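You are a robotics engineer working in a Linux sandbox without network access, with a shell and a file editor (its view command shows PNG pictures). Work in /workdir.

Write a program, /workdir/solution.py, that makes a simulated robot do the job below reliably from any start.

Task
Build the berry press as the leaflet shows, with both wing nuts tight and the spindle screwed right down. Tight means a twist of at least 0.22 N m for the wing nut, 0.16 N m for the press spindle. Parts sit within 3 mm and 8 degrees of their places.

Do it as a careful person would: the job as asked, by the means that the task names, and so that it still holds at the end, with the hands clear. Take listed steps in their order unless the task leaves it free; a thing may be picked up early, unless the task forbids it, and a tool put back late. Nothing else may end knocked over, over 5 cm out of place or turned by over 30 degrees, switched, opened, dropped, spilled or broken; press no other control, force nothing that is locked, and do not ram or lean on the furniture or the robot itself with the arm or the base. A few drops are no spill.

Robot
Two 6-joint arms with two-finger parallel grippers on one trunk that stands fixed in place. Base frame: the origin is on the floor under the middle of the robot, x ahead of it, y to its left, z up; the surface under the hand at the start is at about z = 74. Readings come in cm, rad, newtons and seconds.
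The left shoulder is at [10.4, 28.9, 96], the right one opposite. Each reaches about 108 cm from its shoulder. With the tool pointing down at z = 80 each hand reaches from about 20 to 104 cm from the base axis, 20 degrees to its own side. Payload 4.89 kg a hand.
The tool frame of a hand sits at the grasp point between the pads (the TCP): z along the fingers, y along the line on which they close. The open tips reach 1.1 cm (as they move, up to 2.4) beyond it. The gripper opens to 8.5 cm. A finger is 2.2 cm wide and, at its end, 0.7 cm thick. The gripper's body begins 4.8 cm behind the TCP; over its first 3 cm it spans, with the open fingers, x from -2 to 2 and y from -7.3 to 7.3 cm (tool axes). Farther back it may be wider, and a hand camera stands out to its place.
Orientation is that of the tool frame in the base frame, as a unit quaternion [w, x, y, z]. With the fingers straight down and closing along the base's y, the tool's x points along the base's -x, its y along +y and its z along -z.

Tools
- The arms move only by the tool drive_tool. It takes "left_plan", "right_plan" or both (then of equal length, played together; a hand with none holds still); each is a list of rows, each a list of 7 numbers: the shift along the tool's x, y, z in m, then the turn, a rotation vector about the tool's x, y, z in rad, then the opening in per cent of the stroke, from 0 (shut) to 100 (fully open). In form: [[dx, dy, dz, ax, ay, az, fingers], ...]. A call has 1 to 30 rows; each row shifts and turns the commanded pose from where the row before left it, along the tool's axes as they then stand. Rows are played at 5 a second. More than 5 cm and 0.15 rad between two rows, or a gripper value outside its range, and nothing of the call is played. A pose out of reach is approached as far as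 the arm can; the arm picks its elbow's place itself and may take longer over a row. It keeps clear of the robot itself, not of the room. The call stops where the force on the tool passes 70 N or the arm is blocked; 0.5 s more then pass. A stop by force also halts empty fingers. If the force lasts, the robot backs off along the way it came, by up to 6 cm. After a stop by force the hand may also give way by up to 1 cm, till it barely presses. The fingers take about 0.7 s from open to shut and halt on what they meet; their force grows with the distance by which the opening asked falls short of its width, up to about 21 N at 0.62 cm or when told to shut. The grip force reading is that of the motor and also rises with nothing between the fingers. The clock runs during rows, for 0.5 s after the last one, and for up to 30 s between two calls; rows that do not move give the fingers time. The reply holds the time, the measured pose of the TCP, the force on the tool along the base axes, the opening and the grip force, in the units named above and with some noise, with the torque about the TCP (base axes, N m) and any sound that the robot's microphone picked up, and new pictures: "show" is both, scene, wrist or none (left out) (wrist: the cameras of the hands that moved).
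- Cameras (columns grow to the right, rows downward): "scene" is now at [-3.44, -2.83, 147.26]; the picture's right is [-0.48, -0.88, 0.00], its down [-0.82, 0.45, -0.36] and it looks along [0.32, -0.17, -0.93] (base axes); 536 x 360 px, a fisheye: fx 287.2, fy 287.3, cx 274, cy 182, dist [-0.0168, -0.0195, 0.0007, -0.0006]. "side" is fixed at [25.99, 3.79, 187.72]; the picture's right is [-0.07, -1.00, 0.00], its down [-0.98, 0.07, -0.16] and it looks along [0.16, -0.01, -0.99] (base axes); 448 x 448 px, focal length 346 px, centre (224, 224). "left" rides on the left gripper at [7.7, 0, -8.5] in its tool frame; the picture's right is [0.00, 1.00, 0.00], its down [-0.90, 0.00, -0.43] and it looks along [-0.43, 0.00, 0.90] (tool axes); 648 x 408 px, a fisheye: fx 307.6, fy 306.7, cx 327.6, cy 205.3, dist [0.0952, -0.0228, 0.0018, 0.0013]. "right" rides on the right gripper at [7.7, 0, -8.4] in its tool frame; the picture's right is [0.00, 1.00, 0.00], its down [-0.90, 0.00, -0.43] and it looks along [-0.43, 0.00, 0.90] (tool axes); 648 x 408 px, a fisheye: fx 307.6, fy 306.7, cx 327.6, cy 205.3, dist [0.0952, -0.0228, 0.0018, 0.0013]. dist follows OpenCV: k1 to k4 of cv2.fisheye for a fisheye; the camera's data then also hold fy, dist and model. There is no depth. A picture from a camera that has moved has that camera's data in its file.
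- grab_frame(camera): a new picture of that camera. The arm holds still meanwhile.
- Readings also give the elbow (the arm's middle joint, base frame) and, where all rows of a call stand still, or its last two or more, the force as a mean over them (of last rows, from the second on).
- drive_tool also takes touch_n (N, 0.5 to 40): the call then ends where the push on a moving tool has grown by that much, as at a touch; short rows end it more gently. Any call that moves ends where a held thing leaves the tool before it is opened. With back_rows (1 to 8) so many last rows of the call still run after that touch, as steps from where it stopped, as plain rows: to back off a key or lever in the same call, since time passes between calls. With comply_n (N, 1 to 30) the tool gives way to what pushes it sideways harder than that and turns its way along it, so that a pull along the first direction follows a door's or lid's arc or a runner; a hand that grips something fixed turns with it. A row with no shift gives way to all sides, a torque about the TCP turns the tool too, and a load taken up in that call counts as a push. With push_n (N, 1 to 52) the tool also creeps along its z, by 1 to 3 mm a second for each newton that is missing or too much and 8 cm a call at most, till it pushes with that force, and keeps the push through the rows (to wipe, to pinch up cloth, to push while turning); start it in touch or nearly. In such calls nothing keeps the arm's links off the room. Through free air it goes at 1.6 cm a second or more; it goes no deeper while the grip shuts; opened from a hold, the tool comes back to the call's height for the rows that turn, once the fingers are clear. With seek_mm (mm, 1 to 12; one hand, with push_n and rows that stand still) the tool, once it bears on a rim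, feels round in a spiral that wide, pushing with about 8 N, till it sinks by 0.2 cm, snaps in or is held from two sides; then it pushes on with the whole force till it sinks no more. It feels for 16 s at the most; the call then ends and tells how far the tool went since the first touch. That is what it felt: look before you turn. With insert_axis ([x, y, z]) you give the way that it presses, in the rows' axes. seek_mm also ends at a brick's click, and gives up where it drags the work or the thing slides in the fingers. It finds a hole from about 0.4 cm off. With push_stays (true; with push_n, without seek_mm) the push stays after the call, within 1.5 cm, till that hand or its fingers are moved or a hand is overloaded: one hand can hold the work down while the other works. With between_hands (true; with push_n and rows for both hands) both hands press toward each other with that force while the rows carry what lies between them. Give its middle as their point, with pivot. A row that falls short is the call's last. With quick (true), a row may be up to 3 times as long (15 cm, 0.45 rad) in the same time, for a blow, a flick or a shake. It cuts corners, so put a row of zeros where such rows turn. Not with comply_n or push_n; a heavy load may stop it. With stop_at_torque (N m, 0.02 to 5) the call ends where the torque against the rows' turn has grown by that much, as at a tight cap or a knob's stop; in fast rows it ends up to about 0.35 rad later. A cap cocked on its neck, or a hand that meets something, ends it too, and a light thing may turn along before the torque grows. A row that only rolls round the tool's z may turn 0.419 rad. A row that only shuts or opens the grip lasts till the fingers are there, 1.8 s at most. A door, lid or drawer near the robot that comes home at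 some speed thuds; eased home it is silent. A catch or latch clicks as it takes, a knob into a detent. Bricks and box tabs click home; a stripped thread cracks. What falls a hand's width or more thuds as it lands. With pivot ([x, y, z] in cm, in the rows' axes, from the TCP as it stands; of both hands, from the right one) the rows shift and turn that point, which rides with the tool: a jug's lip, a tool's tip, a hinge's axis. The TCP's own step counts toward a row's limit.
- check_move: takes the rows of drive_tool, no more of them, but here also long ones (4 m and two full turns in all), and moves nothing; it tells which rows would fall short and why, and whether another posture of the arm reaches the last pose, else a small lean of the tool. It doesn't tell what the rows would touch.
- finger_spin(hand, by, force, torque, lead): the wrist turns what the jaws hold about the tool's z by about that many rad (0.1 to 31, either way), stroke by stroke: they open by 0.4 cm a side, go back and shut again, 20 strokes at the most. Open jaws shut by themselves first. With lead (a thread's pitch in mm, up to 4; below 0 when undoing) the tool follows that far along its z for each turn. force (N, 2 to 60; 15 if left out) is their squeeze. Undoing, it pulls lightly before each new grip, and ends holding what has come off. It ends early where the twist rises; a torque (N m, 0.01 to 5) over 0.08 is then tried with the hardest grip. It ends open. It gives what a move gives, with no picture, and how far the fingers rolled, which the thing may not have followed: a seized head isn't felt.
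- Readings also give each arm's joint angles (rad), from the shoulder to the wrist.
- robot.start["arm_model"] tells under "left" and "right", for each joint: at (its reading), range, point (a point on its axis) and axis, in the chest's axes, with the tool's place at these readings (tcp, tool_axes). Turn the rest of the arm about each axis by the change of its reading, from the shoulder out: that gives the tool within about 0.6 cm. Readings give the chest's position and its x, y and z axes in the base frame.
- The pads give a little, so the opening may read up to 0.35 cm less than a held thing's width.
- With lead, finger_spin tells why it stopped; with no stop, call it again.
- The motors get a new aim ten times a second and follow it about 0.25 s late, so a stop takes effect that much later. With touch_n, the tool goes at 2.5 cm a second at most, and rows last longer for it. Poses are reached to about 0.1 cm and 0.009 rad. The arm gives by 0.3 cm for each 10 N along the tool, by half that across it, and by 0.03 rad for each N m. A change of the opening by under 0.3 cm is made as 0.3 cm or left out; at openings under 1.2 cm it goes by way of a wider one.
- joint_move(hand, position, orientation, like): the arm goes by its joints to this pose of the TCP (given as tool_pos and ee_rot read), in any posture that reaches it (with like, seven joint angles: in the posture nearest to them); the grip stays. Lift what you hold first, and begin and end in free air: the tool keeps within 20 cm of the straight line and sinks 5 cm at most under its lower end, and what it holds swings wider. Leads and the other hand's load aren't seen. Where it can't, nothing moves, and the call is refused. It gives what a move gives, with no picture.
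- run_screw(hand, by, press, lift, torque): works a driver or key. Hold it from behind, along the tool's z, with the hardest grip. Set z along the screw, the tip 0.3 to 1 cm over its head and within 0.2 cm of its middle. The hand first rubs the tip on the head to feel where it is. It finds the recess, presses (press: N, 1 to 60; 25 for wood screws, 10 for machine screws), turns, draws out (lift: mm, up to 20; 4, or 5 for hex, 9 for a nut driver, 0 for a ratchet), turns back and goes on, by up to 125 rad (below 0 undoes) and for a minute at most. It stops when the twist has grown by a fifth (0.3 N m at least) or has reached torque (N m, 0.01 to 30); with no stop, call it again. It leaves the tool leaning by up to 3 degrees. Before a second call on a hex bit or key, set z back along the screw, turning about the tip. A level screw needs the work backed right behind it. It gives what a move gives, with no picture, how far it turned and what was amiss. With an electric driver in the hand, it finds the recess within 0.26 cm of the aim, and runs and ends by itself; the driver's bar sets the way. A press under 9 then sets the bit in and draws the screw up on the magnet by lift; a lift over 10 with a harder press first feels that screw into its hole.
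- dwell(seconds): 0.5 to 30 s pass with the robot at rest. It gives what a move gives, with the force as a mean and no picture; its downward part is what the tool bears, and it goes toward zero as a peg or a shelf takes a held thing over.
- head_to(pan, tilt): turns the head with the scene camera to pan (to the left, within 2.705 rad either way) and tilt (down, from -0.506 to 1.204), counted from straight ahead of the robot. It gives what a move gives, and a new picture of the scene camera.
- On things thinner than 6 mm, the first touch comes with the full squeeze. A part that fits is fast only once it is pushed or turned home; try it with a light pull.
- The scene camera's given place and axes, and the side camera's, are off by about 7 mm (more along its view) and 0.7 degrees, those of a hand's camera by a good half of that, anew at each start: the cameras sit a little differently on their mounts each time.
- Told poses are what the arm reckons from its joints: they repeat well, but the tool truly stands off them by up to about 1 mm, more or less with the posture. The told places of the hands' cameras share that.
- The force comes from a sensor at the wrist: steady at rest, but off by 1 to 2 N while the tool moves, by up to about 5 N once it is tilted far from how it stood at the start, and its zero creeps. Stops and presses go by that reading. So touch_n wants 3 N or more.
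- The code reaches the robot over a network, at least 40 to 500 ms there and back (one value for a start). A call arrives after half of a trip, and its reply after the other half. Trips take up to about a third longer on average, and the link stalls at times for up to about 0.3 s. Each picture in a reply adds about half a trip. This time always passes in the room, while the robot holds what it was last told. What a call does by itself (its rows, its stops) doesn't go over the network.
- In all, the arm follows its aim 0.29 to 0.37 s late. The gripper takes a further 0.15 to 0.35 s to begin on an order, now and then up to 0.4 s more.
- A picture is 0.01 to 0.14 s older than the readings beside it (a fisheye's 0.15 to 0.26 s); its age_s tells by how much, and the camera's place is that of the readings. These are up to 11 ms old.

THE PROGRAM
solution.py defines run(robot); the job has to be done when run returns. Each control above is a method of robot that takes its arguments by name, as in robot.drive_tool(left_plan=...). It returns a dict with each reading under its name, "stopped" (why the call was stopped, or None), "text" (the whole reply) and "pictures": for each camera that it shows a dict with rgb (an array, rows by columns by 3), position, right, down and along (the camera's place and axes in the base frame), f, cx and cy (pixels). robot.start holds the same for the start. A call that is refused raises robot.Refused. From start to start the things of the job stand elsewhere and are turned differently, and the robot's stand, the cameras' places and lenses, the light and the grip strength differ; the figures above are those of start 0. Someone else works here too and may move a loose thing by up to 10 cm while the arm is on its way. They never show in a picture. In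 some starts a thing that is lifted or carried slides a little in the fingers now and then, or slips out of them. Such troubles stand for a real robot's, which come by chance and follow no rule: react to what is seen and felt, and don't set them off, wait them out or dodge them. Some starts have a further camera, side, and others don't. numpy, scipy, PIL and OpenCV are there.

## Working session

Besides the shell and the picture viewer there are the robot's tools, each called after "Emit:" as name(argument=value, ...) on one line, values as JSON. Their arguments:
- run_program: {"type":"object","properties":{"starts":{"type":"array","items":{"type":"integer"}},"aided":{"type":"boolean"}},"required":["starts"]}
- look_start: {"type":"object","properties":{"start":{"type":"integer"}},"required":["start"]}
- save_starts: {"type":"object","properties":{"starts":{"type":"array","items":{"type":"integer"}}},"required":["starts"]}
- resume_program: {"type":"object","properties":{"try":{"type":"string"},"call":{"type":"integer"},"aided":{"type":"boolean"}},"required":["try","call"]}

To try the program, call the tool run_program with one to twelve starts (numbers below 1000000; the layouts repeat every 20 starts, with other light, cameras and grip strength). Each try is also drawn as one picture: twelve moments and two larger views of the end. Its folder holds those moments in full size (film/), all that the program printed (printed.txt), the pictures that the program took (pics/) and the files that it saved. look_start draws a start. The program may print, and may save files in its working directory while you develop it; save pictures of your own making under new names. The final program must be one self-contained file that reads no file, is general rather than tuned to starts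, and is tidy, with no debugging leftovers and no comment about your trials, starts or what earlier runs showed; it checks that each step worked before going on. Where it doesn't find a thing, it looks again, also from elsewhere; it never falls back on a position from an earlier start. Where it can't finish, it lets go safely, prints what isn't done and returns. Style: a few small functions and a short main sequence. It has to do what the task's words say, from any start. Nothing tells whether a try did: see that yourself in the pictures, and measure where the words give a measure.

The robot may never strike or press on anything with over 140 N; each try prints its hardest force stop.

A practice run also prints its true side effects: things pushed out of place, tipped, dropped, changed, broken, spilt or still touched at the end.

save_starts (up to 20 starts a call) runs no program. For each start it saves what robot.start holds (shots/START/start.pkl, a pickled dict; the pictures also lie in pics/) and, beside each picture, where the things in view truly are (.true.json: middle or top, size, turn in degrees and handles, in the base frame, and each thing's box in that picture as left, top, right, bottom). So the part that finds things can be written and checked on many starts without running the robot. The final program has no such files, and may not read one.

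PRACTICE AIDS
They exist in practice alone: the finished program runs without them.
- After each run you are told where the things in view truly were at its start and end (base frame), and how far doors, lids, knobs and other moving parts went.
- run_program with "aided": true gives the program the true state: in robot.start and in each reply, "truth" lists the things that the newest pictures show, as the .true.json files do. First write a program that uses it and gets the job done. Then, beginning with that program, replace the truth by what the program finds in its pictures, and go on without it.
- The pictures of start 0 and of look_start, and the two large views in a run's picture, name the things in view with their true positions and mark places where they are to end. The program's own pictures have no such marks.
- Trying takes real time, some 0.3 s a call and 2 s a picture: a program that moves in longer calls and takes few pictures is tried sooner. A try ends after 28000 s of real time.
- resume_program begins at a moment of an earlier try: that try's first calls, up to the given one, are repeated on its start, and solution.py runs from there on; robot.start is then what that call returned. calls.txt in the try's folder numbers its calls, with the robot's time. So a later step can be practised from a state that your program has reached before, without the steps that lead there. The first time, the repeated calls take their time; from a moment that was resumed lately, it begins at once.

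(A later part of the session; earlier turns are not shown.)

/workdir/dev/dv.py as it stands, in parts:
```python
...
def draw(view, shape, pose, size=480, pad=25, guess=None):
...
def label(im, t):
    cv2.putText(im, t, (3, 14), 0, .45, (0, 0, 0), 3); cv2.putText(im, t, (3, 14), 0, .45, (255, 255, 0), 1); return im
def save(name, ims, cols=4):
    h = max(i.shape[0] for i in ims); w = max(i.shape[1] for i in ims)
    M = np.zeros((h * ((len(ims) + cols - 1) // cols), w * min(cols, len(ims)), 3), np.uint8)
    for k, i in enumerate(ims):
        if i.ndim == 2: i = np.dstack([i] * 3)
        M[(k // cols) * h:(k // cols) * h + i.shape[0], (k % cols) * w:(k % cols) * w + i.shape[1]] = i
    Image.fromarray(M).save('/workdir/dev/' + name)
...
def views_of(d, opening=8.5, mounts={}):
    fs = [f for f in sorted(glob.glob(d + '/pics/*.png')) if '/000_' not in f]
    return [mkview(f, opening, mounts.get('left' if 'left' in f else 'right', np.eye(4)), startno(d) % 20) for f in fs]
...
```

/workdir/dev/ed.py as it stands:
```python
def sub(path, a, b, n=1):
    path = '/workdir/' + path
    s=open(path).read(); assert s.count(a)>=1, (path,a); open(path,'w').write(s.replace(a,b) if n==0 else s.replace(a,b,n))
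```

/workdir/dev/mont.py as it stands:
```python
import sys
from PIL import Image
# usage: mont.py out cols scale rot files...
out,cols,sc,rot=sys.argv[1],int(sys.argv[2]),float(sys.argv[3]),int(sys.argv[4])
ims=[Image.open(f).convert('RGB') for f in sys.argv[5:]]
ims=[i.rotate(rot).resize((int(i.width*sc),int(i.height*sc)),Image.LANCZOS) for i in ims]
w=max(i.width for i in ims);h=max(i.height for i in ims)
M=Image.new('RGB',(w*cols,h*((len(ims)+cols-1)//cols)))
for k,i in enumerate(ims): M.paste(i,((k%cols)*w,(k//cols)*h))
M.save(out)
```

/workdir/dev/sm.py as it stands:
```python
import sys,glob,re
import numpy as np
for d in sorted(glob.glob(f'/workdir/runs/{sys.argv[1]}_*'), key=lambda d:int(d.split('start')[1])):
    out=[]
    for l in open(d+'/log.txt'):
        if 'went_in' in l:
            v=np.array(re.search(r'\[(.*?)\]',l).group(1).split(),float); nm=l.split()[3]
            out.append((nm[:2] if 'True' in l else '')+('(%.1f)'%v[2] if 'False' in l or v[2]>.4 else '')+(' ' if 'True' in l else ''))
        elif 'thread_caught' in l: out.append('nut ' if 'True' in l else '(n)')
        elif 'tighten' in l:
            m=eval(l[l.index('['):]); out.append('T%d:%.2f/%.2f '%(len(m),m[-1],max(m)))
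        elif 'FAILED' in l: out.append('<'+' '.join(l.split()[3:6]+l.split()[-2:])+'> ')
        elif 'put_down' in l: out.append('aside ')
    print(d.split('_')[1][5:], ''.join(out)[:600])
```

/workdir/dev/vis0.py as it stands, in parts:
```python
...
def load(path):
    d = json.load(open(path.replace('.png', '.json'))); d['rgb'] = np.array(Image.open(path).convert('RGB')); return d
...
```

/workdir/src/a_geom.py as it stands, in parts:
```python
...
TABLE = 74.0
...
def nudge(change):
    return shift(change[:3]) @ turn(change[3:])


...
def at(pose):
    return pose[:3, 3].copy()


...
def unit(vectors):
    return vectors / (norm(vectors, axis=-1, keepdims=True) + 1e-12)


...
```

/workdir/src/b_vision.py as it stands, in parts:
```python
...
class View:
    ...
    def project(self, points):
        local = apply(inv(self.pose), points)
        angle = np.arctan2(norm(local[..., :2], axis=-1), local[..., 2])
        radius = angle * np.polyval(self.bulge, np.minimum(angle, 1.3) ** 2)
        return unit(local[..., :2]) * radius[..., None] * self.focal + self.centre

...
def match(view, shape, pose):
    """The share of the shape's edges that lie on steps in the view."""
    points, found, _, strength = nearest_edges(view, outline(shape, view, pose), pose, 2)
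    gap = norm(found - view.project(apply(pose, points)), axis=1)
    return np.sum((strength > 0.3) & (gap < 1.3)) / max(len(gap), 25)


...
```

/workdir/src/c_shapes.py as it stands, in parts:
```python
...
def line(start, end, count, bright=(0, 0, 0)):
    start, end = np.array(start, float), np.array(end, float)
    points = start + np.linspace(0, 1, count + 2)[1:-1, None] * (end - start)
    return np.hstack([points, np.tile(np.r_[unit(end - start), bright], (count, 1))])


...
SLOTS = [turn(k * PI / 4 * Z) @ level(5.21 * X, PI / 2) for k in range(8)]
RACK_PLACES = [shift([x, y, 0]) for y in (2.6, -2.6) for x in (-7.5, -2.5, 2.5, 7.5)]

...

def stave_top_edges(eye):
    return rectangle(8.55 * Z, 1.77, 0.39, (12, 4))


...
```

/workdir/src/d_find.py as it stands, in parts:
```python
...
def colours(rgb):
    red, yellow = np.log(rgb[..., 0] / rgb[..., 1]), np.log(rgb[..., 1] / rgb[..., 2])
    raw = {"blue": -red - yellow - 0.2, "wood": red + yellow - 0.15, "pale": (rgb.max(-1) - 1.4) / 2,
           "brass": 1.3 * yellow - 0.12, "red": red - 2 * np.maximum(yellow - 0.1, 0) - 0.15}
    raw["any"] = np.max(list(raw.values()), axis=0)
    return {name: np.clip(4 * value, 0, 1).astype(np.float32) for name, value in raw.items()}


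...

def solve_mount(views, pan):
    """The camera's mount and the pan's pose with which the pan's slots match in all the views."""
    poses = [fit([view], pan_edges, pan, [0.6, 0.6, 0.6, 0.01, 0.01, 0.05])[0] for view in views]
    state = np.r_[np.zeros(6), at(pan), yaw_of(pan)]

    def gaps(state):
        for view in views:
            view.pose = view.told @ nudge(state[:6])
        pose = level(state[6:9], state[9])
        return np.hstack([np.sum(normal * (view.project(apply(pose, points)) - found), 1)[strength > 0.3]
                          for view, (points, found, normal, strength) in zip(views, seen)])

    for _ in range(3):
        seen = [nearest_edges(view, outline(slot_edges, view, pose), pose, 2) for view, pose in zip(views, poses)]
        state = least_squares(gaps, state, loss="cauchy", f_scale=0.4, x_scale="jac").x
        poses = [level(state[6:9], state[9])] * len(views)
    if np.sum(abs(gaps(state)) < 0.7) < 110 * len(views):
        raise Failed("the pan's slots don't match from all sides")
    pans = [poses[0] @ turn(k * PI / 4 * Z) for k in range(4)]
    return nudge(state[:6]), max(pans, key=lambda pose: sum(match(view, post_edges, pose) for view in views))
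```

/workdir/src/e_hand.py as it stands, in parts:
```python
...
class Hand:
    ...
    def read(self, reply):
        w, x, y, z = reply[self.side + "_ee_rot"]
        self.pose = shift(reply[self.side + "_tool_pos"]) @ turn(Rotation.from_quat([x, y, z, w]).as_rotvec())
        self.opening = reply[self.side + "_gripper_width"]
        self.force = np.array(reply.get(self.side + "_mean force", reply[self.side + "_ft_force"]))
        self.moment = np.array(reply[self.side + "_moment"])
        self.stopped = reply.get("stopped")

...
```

Emit:
run_program(starts=[10,11,12,14,15,16,17,18,19], aided=true)

```text
start 10: the program ran to its end; ended at 129 s after 57 calls; force stops 0; side effects: none; picture: runs/018_start10/film.png
truly, at the start (base frame, cm): press pan middle [66.1, -1.8, 81.6], turned -82.0 degrees; pressing plate middle [48.9, 18.6, 76.8], turned 160.0 degrees; oak stave middle [65.2, 31.5, 78.6], turned -88.0 degrees; oak stave middle [65.3, 26.5, 78.6], turned -88.0 degrees; oak stave middle [65.5, 21.5, 78.6], turned -88.0 degrees; oak stave middle [65.7, 16.5, 78.6], turned -88.0 degrees; oak stave middle [70.3, 31.7, 78.6], turned -88.0 degrees; oak stave middle [70.5, 26.7, 78.6], turned -88.0 degrees; oak stave middle [70.7, 21.7, 78.6], turned -88.0 degrees; oak stave middle [70.9, 16.7, 78.6], turned -88.0 degrees; steel hoop middle [64.5, -26.5, 74.9], turned -104.0 degrees; press beam middle [47.6, -1.0, 75.1], turned -83.0 degrees; wing nut middle [51.3, -30.6, 75.1], turned -56.0 degrees; wing nut middle [45.2, -31.0, 75.1], turned 63.0 degrees; press spindle middle [58.0, -50.4, 75.6], turned -171.0 degrees; press leaflet middle [90.4, -9.5, 87.3], turned -94.0 degrees
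truly, at the end (base frame, cm): press pan middle [66.1, -1.8, 81.6], turned -82.0 degrees; pressing plate middle [48.9, 18.6, 76.8], turned 160.0 degrees; oak stave middle [65.2, 31.5, 78.6], turned -88.0 degrees; oak stave middle [65.3, 26.5, 78.6], turned -88.0 degrees; oak stave middle [65.5, 21.5, 78.6], turned -88.0 degrees; oak stave middle [65.7, 16.5, 78.6], turned -88.0 degrees; oak stave middle [70.3, 31.7, 78.6], turned -88.0 degrees; oak stave middle [70.5, 26.7, 78.6], turned -88.0 degrees; oak stave middle [70.7, 21.7, 78.6], turned -88.0 degrees; oak stave middle [70.9, 16.7, 78.6], turned -88.0 degrees; steel hoop middle [64.5, -26.5, 74.9], turned -104.0 degrees; press beam middle [47.6, -1.0, 75.1], turned -83.0 degrees; wing nut middle [51.3, -30.6, 75.1], turned -56.0 degrees; wing nut middle [45.2, -31.0, 75.1], turned 63.0 degrees; press spindle middle [58.0, -50.4, 75.6], turned -171.0 degrees; spindle block middle [62.0, -41.0, 76.8], turned -90.0 degrees
Stopped at 'finding the pan': there is no such part to be seen and taken. Not done: finding the pan, staves

start 11: the program ran to its end; ended at 330 s after 203 calls; force stops 0; side effects: none; picture: runs/018_start11/film.png
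truly, at the start (base frame, cm): press pan middle [48.3, 2.5, 81.6], turned -9.0 degrees; pressing plate middle [37.0, 25.1, 76.8], turned 166.0 degrees; oak stave middle [49.3, 37.8, 78.6], turned -76.0 degrees; oak stave middle [50.6, 33.0, 78.6], turned -76.0 degrees; oak stave middle [51.8, 28.1, 78.6], turned -76.0 degrees; oak stave middle [53.1, 23.3, 78.6], turned -76.0 degrees; oak stave middle [54.3, 39.1, 78.6], turned -76.0 degrees; oak stave middle [55.6, 34.3, 78.6], turned -76.0 degrees; oak stave middle [56.8, 29.4, 78.6], turned -76.0 degrees; oak stave middle [58.1, 24.6, 78.6], turned -76.0 degrees; steel hoop middle [55.8, -22.5, 74.9], turned -79.0 degrees; press beam middle [27.4, 17.4, 75.1], turned -94.0 degrees; wing nut middle [30.9, -4.5, 75.1], turned -58.0 degrees; wing nut middle [34.1, -18.7, 75.1], turned 67.0 degrees; press spindle middle [35.6, -41.9, 75.6], turned -167.0 degrees; press leaflet middle [78.9, 5.1, 87.3], turned -95.0 degrees
truly, at the end (base frame, cm): press pan middle [48.3, 2.5, 81.6], turned -9.0 degrees; pressing plate middle [37.0, 25.1, 76.8], turned 166.0 degrees; oak stave middle [44.3, 0.7, 79.4], turned -54.0 degrees; oak stave middle [52.9, 33.8, 79.4], turned -79.0 degrees; oak stave middle [53.7, 2.9, 79.4], turned -99.0 degrees; oak stave middle [43.4, 4.5, 79.4], turned -99.0 degrees; oak stave middle [52.8, 6.7, 79.4], turned -54.0 degrees; oak stave middle [55.9, 34.3, 78.6], turned -76.0 degrees; oak stave middle [51.6, -0.5, 79.4], turned 36.0 degrees; oak stave middle [47.7, -1.4, 79.4], turned -9.0 degrees; steel hoop middle [55.8, -22.5, 74.9], turned -79.0 degrees; press beam middle [27.4, 17.4, 75.1], turned -94.0 degrees; wing nut middle [30.9, -4.5, 75.1], turned -58.0 degrees; wing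 nut middle [34.1, -18.7, 75.1], turned 67.0 degrees; press spindle middle [35.6, -41.9, 75.6], turned -167.0 degrees; spindle block middle [47.0, -36.0, 76.8], turned -90.0 degrees
Trying again: the stave slipped out.
Trying again: the stave is no longer where it was.
The press is built.

start 12: the program ran to its end; ended at 419 s after 227 calls; force stops 0; side effects: none; picture: runs/018_start12/film.png
truly, at the start (base frame, cm): press pan middle [55.2, 1.4, 81.6], turned -119.0 degrees; pressing plate middle [34.6, 29.5, 76.8], turned 91.0 degrees; oak stave middle [60.5, 37.7, 78.6], turned -98.0 degrees; oak stave middle [59.8, 32.8, 78.6], turned -98.0 degrees; oak stave middle [59.1, 27.8, 78.6], turned -98.0 degrees; oak stave middle [58.4, 22.9, 78.6], turned -98.0 degrees; oak stave middle [65.6, 37.0, 78.6], turned -98.0 degrees; oak stave middle [64.9, 32.0, 78.6], turned -98.0 degrees; oak stave middle [64.2, 27.1, 78.6], turned -98.0 degrees; oak stave middle [63.5, 22.1, 78.6], turned -98.0 degrees; steel hoop middle [56.2, -22.7, 74.9], turned -82.0 degrees; press beam middle [35.5, 10.4, 75.1], turned 98.0 degrees; wing nut middle [43.6, -24.8, 75.1], turned 92.0 degrees; wing nut middle [36.8, -24.3, 75.1], turned -55.0 degrees; press spindle middle [59.6, -43.3, 75.6], turned -167.0 degrees; stave rack middle [62.0, 29.9, 75.2], turned -98.0 degrees
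truly, at the end (base frame, cm): press pan middle [55.2, 1.4, 81.6], turned -119.0 degrees; pressing plate middle [34.6, 29.5, 76.8], turned 91.0 degrees; oak stave middle [52.4, 31.9, 74.4], turned 157.0 degrees; oak stave middle [54.9, 5.8, 79.4], turned -164.0 degrees; oak stave middle [53.8, -3.8, 79.4], turned 151.0 degrees; oak stave middle [58.9, 5.3, 79.4], turned -29.0 degrees; oak stave middle [60.8, -1.8, 79.4], turned -119.0 degrees; oak stave middle [57.7, -4.3, 79.4], turned -165.0 degrees; oak stave middle [51.3, -0.6, 79.4], turned 106.0 degrees; oak stave middle [51.8, 3.4, 79.4], turned -119.0 degrees; steel hoop middle [56.2, -22.7, 74.9], turned -82.0 degrees; press beam middle [35.5, 10.4, 75.1], turned 98.0 degrees; wing nut middle [43.6, -24.8, 75.1], turned 92.0 degrees; wing nut middle [36.8, -24.3, 75.1], turned -55.0 degrees; press spindle middle [59.6, -43.3, 75.6], turned -167.0 degrees; spindle block middle [52.0, -36.0, 76.8], turned -90.0 degrees
Trying again: the stave slipped out.
The press is built.

start 14: the program ran to its end; ended at 357 s after 219 calls; force stops 0; side effects: none; picture: runs/018_start14/film.png
truly, at the start (base frame, cm): press pan middle [41.6, -7.2, 81.6], turned -89.0 degrees; pressing plate middle [30.5, 12.4, 76.8], turned -11.0 degrees; oak stave middle [48.7, 28.3, 78.6], turned -89.0 degrees; oak stave middle [48.8, 23.3, 78.6], turned -89.0 degrees; oak stave middle [49.0, 18.3, 78.6], turned -89.0 degrees; oak stave middle [49.1, 13.3, 78.6], turned -89.0 degrees; oak stave middle [53.9, 28.4, 78.6], turned -89.0 degrees; oak stave middle [54.0, 23.4, 78.6], turned -89.0 degrees; oak stave middle [54.2, 18.4, 78.6], turned -89.0 degrees; oak stave middle [54.3, 13.4, 78.6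], turned -89.0 degrees; steel hoop middle [49.8, -29.9, 74.9], turned 126.0 degrees; press beam middle [25.3, -10.6, 75.1], turned -99.0 degrees; wing nut middle [35.8, -30.2, 75.1], turned 11.0 degrees; wing nut middle [25.1, -43.7, 75.1], turned -156.0 degrees; press spindle middle [57.6, -51.4, 75.6], turned 155.0 degrees; press leaflet middle [75.9, -5.7, 87.3], turned -92.0 degrees
truly, at the end (base frame, cm): press pan middle [41.6, -7.2, 81.6], turned -89.0 degrees; pressing plate middle [30.5, 12.4, 76.8], turned -11.0 degrees; oak stave middle [39.2, -3.6, 79.4], turned 46.0 degrees; oak stave middle [43.0, -12.4, 79.4], turned 1.0 degrees; oak stave middle [51.5, 18.3, 79.4], turned -97.0 degrees; oak stave middle [42.8, -2.0, 79.4], turned 1.0 degrees; oak stave middle [46.6, -10.8, 79.4], turned 46.0 degrees; oak stave middle [39.3, -11.0, 79.4], turned -44.0 degrees; oak stave middle [54.5, 18.5, 78.6], turned -88.0 degrees; oak stave middle [37.7, -7.3, 79.4], turned -89.0 degrees; steel hoop middle [49.8, -29.9, 74.9], turned 126.0 degrees; press beam middle [25.3, -10.6, 75.1], turned -99.0 degrees; wing nut middle [35.8, -30.2, 75.1], turned 11.0 degrees; wing nut middle [25.1, -43.7, 75.1], turned -156.0 degrees; press spindle middle [57.6, -51.4, 75.6], turned 155.0 degrees; spindle block middle [42.0, -46.0, 76.8], turned -90.0 degrees
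Trying again: the stave slipped out.
Trying again: the stave is no longer where it was.
The press is built.

start 15: the program ran to its end; ended at 365 s after 227 calls; force stops 0; side effects: none; picture: runs/018_start15/film.png
truly, at the start (base frame, cm): press pan middle [52.2, 1.5, 81.6], turned -97.0 degrees; pressing plate middle [33.0, 35.4, 76.8], turned -161.0 degrees; oak stave middle [53.1, 39.7, 78.6], turned -105.0 degrees; oak stave middle [51.8, 34.9, 78.6], turned -105.0 degrees; oak stave middle [50.5, 30.1, 78.6], turned -105.0 degrees; oak stave middle [49.3, 25.2, 78.6], turned -105.0 degrees; oak stave middle [58.1, 38.4, 78.6], turned -105.0 degrees; oak stave middle [56.9, 33.5, 78.6], turned -105.0 degrees; oak stave middle [55.6, 28.7, 78.6], turned -105.0 degrees; oak stave middle [54.3, 23.9, 78.6], turned -105.0 degrees; steel hoop middle [53.0, -21.7, 74.9], turned -110.0 degrees; press beam middle [33.9, 10.3, 75.1], turned -102.0 degrees; wing nut middle [32.0, -7.3, 75.1], turned -41.0 degrees; wing nut middle [36.3, -21.0, 75.1], turned -163.0 degrees; press spindle middle [55.4, -46.7, 75.6], turned -6.0 degrees; stave rack middle [53.7, 31.8, 75.2], turned -105.0 degrees
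truly, at the end (base frame, cm): press pan middle [52.2, 1.5, 81.6], turned -97.0 degrees; pressing plate middle [33.0, 35.4, 76.8], turned -161.0 degrees; oak stave middle [48.3, 2.0, 79.4], turned 83.0 degrees; oak stave middle [50.2, 5.5, 79.4], turned -142.0 degrees; oak stave middle [52.8, -3.8, 79.4], turned 173.0 degrees; oak stave middle [54.1, 6.5, 79.4], turned 172.0 degrees; oak stave middle [58.0, 36.7, 78.3], turned -105.0 degrees; oak stave middle [58.7, 0.7, 79.4], turned 83.0 degrees; oak stave middle [56.7, -2.7, 79.4], turned -142.0 degrees; oak stave middle [49.4, -1.8, 79.4], turned 128.0 degrees; steel hoop middle [53.0, -21.7, 74.9], turned -110.0 degrees; press beam middle [33.9, 10.3, 75.1], turned -102.0 degrees; wing nut middle [32.0, -7.3, 75.1], turned -41.0 degrees; wing nut middle [36.3, -21.0, 75.1], turned -163.0 degrees; press spindle middle [55.4, -46.7, 75.6], turned -6.0 degrees; spindle block middle [47.0, -36.0, 76.8], turned -90.0 degrees
Trying again: the stave slipped out.
The press is built.

start 16: the program ran to its end; ended at 356 s after 215 calls; force stops 0; side effects: none; picture: runs/018_start16/film.png
truly, at the start (base frame, cm): press pan middle [46.8, 4.0, 81.6], turned 89.0 degrees; pressing plate middle [31.5, 25.4, 76.8], turned -2.0 degrees; oak stave middle [46.9, 35.7, 78.6], turned -73.0 degrees; oak stave middle [48.4, 30.9, 78.6], turned -73.0 degrees; oak stave middle [49.8, 26.1, 78.6], turned -73.0 degrees; oak stave middle [51.3, 21.3, 78.6], turned -73.0 degrees; oak stave middle [51.9, 37.2, 78.6], turned -73.0 degrees; oak stave middle [53.4, 32.4, 78.6], turned -73.0 degrees; oak stave middle [54.8, 27.6, 78.6], turned -73.0 degrees; oak stave middle [56.2, 22.8, 78.6],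 turned -73.0 degrees; steel hoop middle [49.7, -20.3, 74.9], turned -88.0 degrees; press beam middle [32.0, 2.2, 75.1], turned -85.0 degrees; wing nut middle [37.6, -25.0, 75.1], turned 110.0 degrees; wing nut middle [30.4, -23.8, 75.1], turned -78.0 degrees; press spindle middle [51.7, -44.2, 75.6], turned -118.0 degrees; press leaflet middle [79.3, 7.1, 87.3], turned -92.0 degrees
truly, at the end (base frame, cm): press pan middle [46.8, 4.0, 81.6], turned 89.0 degrees; pressing plate middle [31.5, 25.4, 76.8], turned -2.0 degrees; oak stave middle [40.4, 4.1, 79.4], turned -91.0 degrees; oak stave middle [42.0, 7.8, 79.4], turned 44.0 degrees; oak stave middle [45.5, -1.2, 79.4], turned -1.0 degrees; oak stave middle [45.7, 9.3, 79.4], turned -1.0 degrees; oak stave middle [51.2, 45.8, 74.4], turned 23.0 degrees; oak stave middle [50.8, 4.0, 79.4], turned -91.0 degrees; oak stave middle [49.2, 0.3, 79.4], turned 44.0 degrees; oak stave middle [41.8, 0.4, 79.4], turned -46.0 degrees; steel hoop middle [49.7, -20.3, 74.9], turned -88.0 degrees; press beam middle [32.0, 2.2, 75.1], turned -85.0 degrees; wing nut middle [37.6, -25.0, 75.1], turned 110.0 degrees; wing nut middle [30.4, -23.8, 75.1], turned -78.0 degrees; press spindle middle [51.7, -44.2, 75.6], turned -118.0 degrees; spindle block middle [56.8, -38.2, 76.8], turned -97.0 degrees
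Trying again: the stave slipped out.
The press is built.

start 17: the program ran to its end; ended at 359 s after 213 calls; force stops 0; side effects: none; picture: runs/018_start17/film.png
truly, at the start (base frame, cm): press pan middle [47.0, -4.5, 81.6], turned 89.0 degrees; pressing plate middle [27.9, 8.0, 76.8], turned -33.0 degrees; oak stave middle [47.0, 32.0, 78.6], turned -101.0 degrees; oak stave middle [46.0, 27.1, 78.6], turned -101.0 degrees; oak stave middle [45.1, 22.2, 78.6], turned -101.0 degrees; oak stave middle [44.1, 17.3, 78.6], turned -101.0 degrees; oak stave middle [52.1, 31.0, 78.6], turned -101.0 degrees; oak stave middle [51.1, 26.1, 78.6], turned -101.0 degrees; oak stave middle [50.2, 21.2, 78.6], turned -101.0 degrees; oak stave middle [49.2, 16.3, 78.6], turned -101.0 degrees; steel hoop middle [52.8, -28.3, 74.9], turned -77.0 degrees; press beam middle [27.7, -24.6, 75.1], turned -84.0 degrees; wing nut middle [40.4, -19.4, 75.1], turned 1.0 degrees; wing nut middle [37.3, -25.3, 75.1], turned 47.0 degrees; press spindle middle [60.0, -40.5, 75.6], turned 103.0 degrees; stave rack middle [48.1, 24.1, 75.2], turned -101.0 degrees
truly, at the end (base frame, cm): press pan middle [47.0, -4.5, 81.6], turned 89.0 degrees; pressing plate middle [27.9, 8.0, 76.8], turned -33.0 degrees; oak stave middle [42.1, -0.7, 79.4], turned -136.0 degrees; oak stave middle [45.6, -9.7, 79.4], turned 179.0 degrees; oak stave middle [45.8, 0.7, 79.4], turned -1.0 degrees; oak stave middle [39.4, 9.2, 74.4], turned -7.0 degrees; oak stave middle [51.0, -4.6, 79.4], turned 89.0 degrees; oak stave middle [49.3, -8.2, 79.4], turned -136.0 degrees; oak stave middle [42.0, -8.1, 79.4], turned 134.0 degrees; oak stave middle [40.5, -4.3, 79.4],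 turned -91.0 degrees; steel hoop middle [52.8, -28.3, 74.9], turned -77.0 degrees; press beam middle [27.7, -24.6, 75.1], turned -84.0 degrees; wing nut middle [40.4, -19.4, 75.1], turned 1.0 degrees; wing nut middle [37.3, -25.3, 75.1], turned 47.0 degrees; press spindle middle [60.0, -40.5, 75.6], turned 103.0 degrees; spindle block middle [42.0, -41.0, 76.8], turned -90.0 degrees
Trying again: the stave slipped out.
The press is built.

start 18: the program ran to its end; ended at 418 s after 213 calls; force stops 0; side effects: none; picture: runs/018_start18/film.png
truly, at the start (base frame, cm): press pan middle [56.7, -7.2, 81.6], turned -97.0 degrees; pressing plate middle [44.5, 24.9, 76.8], turned -116.0 degrees; oak stave middle [63.2, 29.0, 78.6], turned -88.0 degrees; oak stave middle [63.3, 24.0, 78.6], turned -88.0 degrees; oak stave middle [63.5, 19.0, 78.6], turned -88.0 degrees; oak stave middle [63.7, 14.0, 78.6], turned -88.0 degrees; oak stave middle [68.4, 29.2, 78.6], turned -88.0 degrees; oak stave middle [68.5, 24.2, 78.6], turned -88.0 degrees; oak stave middle [68.7, 19.2, 78.6], turned -88.0 degrees; oak stave middle [68.9, 14.2, 78.6], turned -88.0 degrees; steel hoop middle [52.9, -30.9, 74.9], turned 105.0 degrees; press beam middle [38.9, -4.7, 75.1], turned 102.0 degrees; wing nut middle [44.2, -44.6, 75.1], turned 150.0 degrees; wing nut middle [35.0, -28.3, 75.1], turned 174.0 degrees; press spindle middle [35.0, -48.0, 75.6], turned -118.0 degrees; stave rack middle [66.0, 21.6, 75.2], turned -88.0 degrees
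truly, at the end (base frame, cm): press pan middle [56.7, -7.2, 81.6], turned -97.0 degrees; pressing plate middle [44.5, 24.9, 76.8], turned -116.0 degrees; oak stave middle [54.8, -3.2, 79.4], turned 38.0 degrees; oak stave middle [57.3, -12.5, 79.4], turned -7.0 degrees; oak stave middle [58.7, -2.2, 79.4], turned -7.0 degrees; oak stave middle [57.0, 10.1, 74.4], turned -1.0 degrees; oak stave middle [63.2, -8.0, 79.4], turned -97.0 degrees; oak stave middle [61.2, -11.5, 79.4], turned 38.0 degrees; oak stave middle [53.9, -10.5, 79.4], turned -52.0 degrees; oak stave middle [52.9, -6.7, 79.4], turned -97.0 degrees; steel hoop middle [52.9, -30.9, 74.9], turned 105.0 degrees; press beam middle [38.9, -4.7, 75.1], turned 102.0 degrees; wing nut middle [44.2, -44.6, 75.1], turned 150.0 degrees; wing nut middle [35.0, -28.3, 75.1], turned 174.0 degrees; press spindle middle [35.0, -48.0, 75.6], turned -118.0 degrees; spindle block middle [52.0, -46.0, 76.8], turned -90.0 degrees
Trying again: the stave slipped out.
The press is built.

start 19: the program ran to its end; ended at 385 s after 213 calls; force stops 0; side effects: none; picture: runs/018_start19/film.png
truly, at the start (base frame, cm): press pan middle [53.0, -14.5, 81.6], turned -96.0 degrees; pressing plate middle [37.8, 11.2, 76.8], turned -113.0 degrees; oak stave middle [55.9, 30.1, 78.6], turned -113.0 degrees; oak stave middle [53.9, 25.5, 78.6], turned -113.0 degrees; oak stave middle [51.9, 21.0, 78.6], turned -113.0 degrees; oak stave middle [49.9, 16.4, 78.6], turned -113.0 degrees; oak stave middle [60.6, 28.1, 78.6], turned -113.0 degrees; oak stave middle [58.6, 23.5, 78.6], turned -113.0 degrees; oak stave middle [56.6, 18.9, 78.6], turned -113.0 degrees; oak stave middle [54.6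, 14.3, 78.6], turned -113.0 degrees; steel hoop middle [52.1, -35.3, 74.9], turned 89.0 degrees; press beam middle [37.9, -17.9, 75.1], turned -94.0 degrees; wing nut middle [39.3, -36.8, 75.1], turned 36.0 degrees; wing nut middle [38.9, -45.5, 75.1], turned 100.0 degrees; press spindle middle [55.3, -55.5, 75.6], turned 13.0 degrees; press leaflet middle [80.3, -17.3, 87.3], turned -75.0 degrees
truly, at the end (base frame, cm): press pan middle [53.0, -14.5, 81.6], turned -96.0 degrees; pressing plate middle [37.8, 11.2, 76.8], turned -113.0 degrees; oak stave middle [49.1, -14.0, 79.4], turned 84.0 degrees; oak stave middle [50.9, -10.5, 79.4], turned -141.0 degrees; oak stave middle [53.8, -19.7, 79.4], turned 174.0 degrees; oak stave middle [54.8, -9.4, 79.4], turned 174.0 degrees; oak stave middle [59.5, -15.0, 79.4], turned 84.0 degrees; oak stave middle [55.1, 25.8, 76.8], turned -107.0 degrees; oak stave middle [57.5, -18.6, 79.4], turned -141.0 degrees; oak stave middle [50.3, -17.9, 79.4], turned 130.0 degrees; steel hoop middle [52.1, -35.3, 74.9], turned 89.0 degrees; press beam middle [37.9, -17.9, 75.1], turned -94.0 degrees; wing nut middle [39.3, -36.8, 75.1], turned 36.0 degrees; wing nut middle [38.9, -45.5, 75.1], turned 100.0 degrees; press spindle middle [55.3, -55.5, 75.6], turned 13.0 degrees; spindle block middle [52.0, -46.0, 76.8], turned -90.0 degrees
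Trying again: the stave slipped out.
The press is built.
```

```bash
cd /workdir; python3 dev/sm.py 018; grep -E "PAN|check" runs/018_start10/log.txt | head -6 | cut -c1-200; f=""; for s in 11 14 15 19 17 18; do f="$f $(ls runs/018_start$s/pics/*left.png | tail -5 | head -1) $(ls runs/018_start$s/pics/*left.png | tail -2 | head -1)"; done; python3 dev/mont.py dev/o.png 4 0.7 180 $f
```

```text
10 
11 st st <the stave slipped out #112> st st st <the stave is was #164> st 
12 st st st <the stave slipped out #128> st st (2.0)st (1.7)st 
14 st <the stave slipped out #94> st (2.1)(1.9)(1.9)st st <the stave is was #164> st st 
15 (2.0)st (1.9)st st st st st st <the stave slipped out #204> 
16 st st st st st st st <the stave slipped out #192> 
17 <the stave slipped out #78> st st st st st st st 
18 <the stave slipped out #78> st st st st st st st 
19 st st st st st st <the stave slipped out #174> st 
  16.9 sightings #10 PAN v3 [[67.5, -1.6, 98.2]]
  16.9    check: right hand would fall short: row 3, 4 (row 3: joint 3 at its end (1 is at the shoulder); short by 6.4 cm and 0.052 rad; no clear p
  42.1 sightings #21 PAN v7 [[67.5, -1.7, 98.3]]
  42.1    check: right hand would fall short: row 3, 4 (row 3: joint 3 at its end (1 is at the shoulder); short by 7.3 cm and 0.07 rad; no clear po
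  67.4 sightings #32 PAN v11 [[67.5, -1.6, 98.2]]
  67.4    check: right hand would fall short: row 3, 4 (row 3: joint 3 at its end (1 is at the shoulder); short by 6.9 cm and 0.052 rad; no clear p
```

View /workdir/dev/o.png

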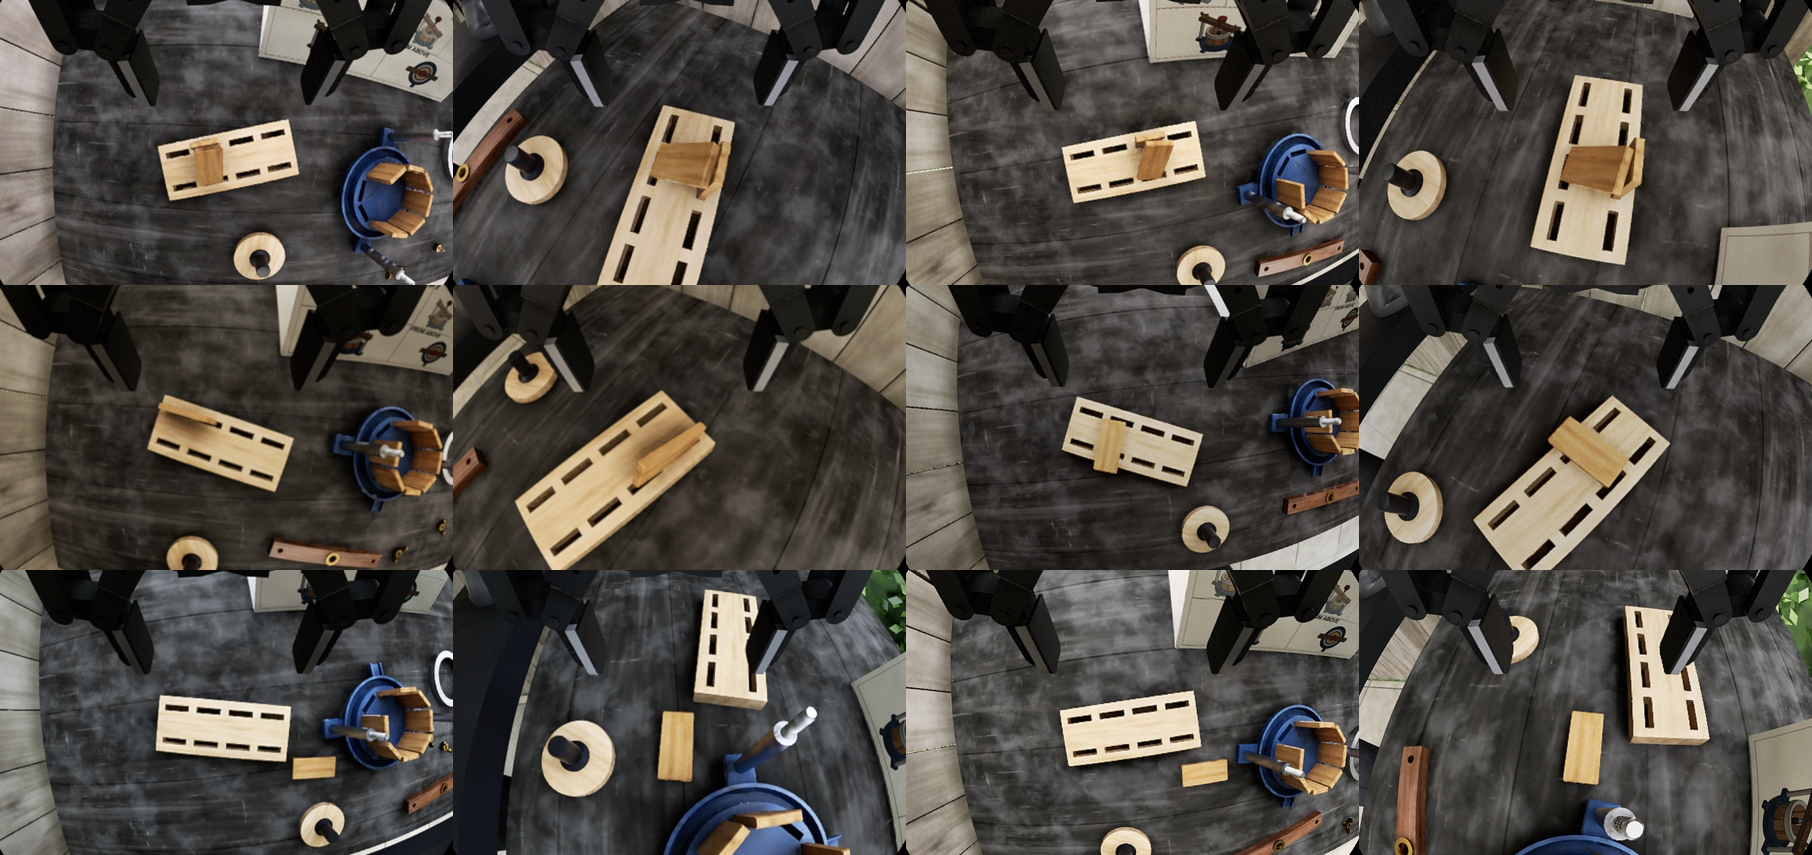

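```bash
cd /workdir && cat > dev/t9.py <<'EOF'
exec(open('/workdir/dev/dv.py').read())
ims=[]
for s in (11,12,14,15,16,17,18,19):
    V=views_of(f'runs/018_start{s}')
    for v in (V[-5],V[-2]):
        rgb=cv2.GaussianBlur(v.rgb+8.0,(0,0),.8); rgb/=np.median(rgb.reshape(-1,3),axis=0)
        w=np.log(rgb[...,0]/rgb[...,2])
        lut=np.array([[0,0,0],[0,0,0],[0,0,120],[0,80,255],[0,200,200],[0,220,0],[255,255,0],[255,140,0],[255,0,0],[255,0,255],[255,255,255]],np.uint8)
        im=lut[np.clip(w*10,0,10).astype(int)][::-1,::-1][100:,130:580].copy()
        ims.append(label(im,str(s)))
save('o.png',ims,4)
EOF
python3 dev/t9.py
```

```text
(no output)
```

View /workdir/dev/o.png

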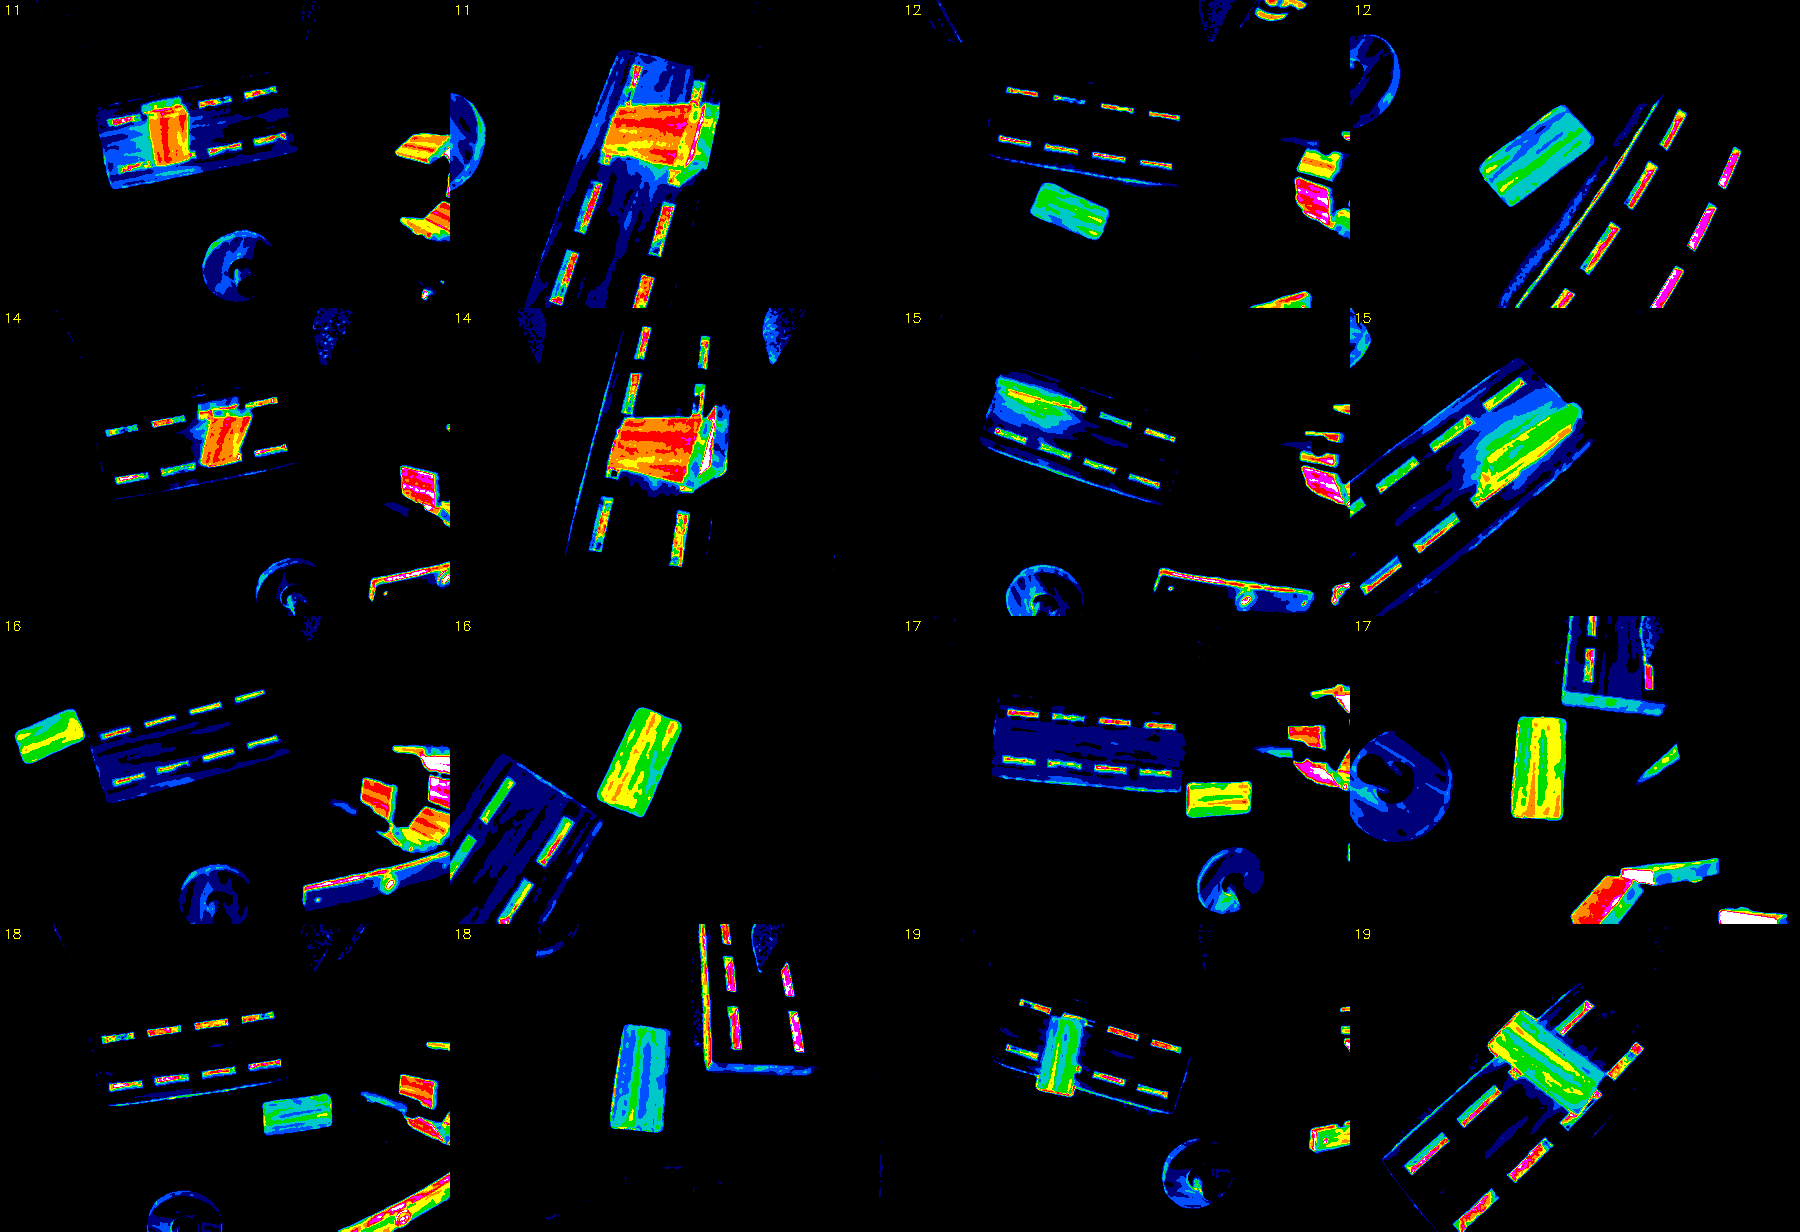

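```bash
cd /workdir && python3 - <<'EOF'
exec(open('/workdir/dev/ed.py').read())
sub('src/c_shapes.py','''def stave_top_edges(eye):''','''def whole_stave_edges(eye):
    """The edges of the faces that are turned to the eye. Here the origin is the stave's middle."""
    sides = np.diag(STAVE_HALF)
    return np.vstack([line(a + b - sides[k], a + b + sides[k], int(3 * STAVE_HALF[k]) + 1) for k in range(3)
                      for a in (sides[k - 1], -sides[k - 1]) for b in (sides[k - 2], -sides[k - 2])
                      if max((eye - a) @ a, (eye - b) @ b) > 0])


def stave_top_edges(eye):''')
sub('src/c_shapes.py','''RACK_PLACES =''','''STAVE_HALF = np.array([1.78, 0.39, 3.98])
RACK_PLACES =''')
sub('src/d_find.py','''def solve_mount(''','''def oak_cover(view, oak, states):
    """For staves with those places and rotation vectors: how much oak colour each would cover in the view."""
    spots = np.stack(np.meshgrid([-0.8, 0, 0.8], 0, [-0.85, -0.3, 0.3, 0.85]), -1).reshape(-1, 3) * STAVE_HALF
    axes = Rotation.from_rotvec(states[:, 3:]).as_matrix()
    pixels = view.project(states[:, None, :3] + spots @ axes.transpose(0, 2, 1)).astype(np.float32)
    sight = at(view.pose) - states[:, :3]
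    area = abs(np.einsum("ni,nij->nj", unit(sight), axes)) @ (1 / STAVE_HALF) / norm(sight, axis=1) ** 2
    return np.sqrt(area) * cv2.remap(oak, pixels, None, cv2.INTER_LINEAR).mean(1)


def stave_pose(views, near):
    """The pose of a stave that lies any way up near that point, and the share of its edges that match."""
    oaks = [colours((view.rgb + 8.0) / np.median(view.rgb + 8.0, axis=(0, 1)))["oak"] - 0.4 for view in views]
    rng, found = np.random.default_rng(0), []
    for _ in range(16):
        best = np.r_[near + 3 * Z, Rotation.from_quat(rng.normal(size=4)).as_rotvec()][None]
        for spread in np.geomspace(2.5, 0.1, 16):
            trials = best[rng.integers(len(best), size=300)] + spread * rng.normal(size=(300, 6)) * np.repeat([1, 0.15], 3)
            best = trials[np.argsort(-sum(oak_cover(view, oak, trials) for view, oak in zip(views, oaks)))[:12]]
        found.append(fit(views, whole_stave_edges, nudge(best[0]), [0.3, 0.6, 0.4, 0.1, 0.05, 0.15]))
    return max(found, key=lambda item: item[1])


def solve_mount(''')
sub('src/d_find.py','''"pale": (rgb.max(-1) - 1.4) / 2,
           "brass"''','''"oak": red + yellow - 0.22,
           "pale": (rgb.max(-1) - 1.4) / 2, "brass"''')
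EOF
cat > dev/t9.py <<'EOF'
exec(open('/workdir/dev/dv.py').read())
_f=fit; SH=[]
def fit(*a):
    o=_f(*a); SH.append(o[1]); return o
def job(s):
    d=f'runs/018_start{s}'; left,rack,pan,mounts=pickle.load(open(d+'/fallen.pkl','rb'))
    V=views_of(d,mounts=mounts)[-4:]; t=time.time(); SH.clear()
    pose,share=stave_pose(V,np.r_[left[0]['centre'][:2],TABLE]+[.7,-.7,0])
    print(s,[(l['centre'],l['yaw'],l['tilt']) for l in left],at(pose).round(2),pose[2,:3].round(2),np.sort(SH)[::-1][:8].round(2),round(time.time()-t,1))
    return [label(draw(v,whole_stave_edges,pose,size=220),f'{s} {share:.2f}') for v in V]
from multiprocessing import Pool
save('o.png',sum(Pool(2).map(job,(11,12,14,15,16,17,18,19)),[]),8)
EOF
python3 dev/t9.py
```

```text
11 [([52.9, 33.8, 79.4], -79.0, 43), ([55.9, 34.3, 78.6], -76.0, 6)] [53.39 33.67 79.68] [-0.12 -0.73  0.67] [0.53 0.53 0.53 0.44 0.44 0.44 0.44 0.44] 5.0
14 [([51.5, 18.3, 79.4], -97.0, 42), ([54.5, 18.5, 78.6], -88.0, 6)] [51.54 18.25 79.36] [-0.17  0.63 -0.76] [0.7  0.7  0.7  0.7  0.69 0.69 0.69 0.68] 5.1
16 [([51.2, 45.8, 74.4], 23.0, 90)] [51.27 45.81 74.38] [ 0.02 -1.    0.01] [0.88 0.85 0.85 0.85 0.84 0.84 0.84 0.84] 4.9
18 [([57.0, 10.1, 74.4], -1.0, 90)] [56.95 10.11 74.49] [ 0. -1. -0.] [0.89 0.88 0.88 0.88 0.88 0.88 0.87 0.87] 4.7
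```

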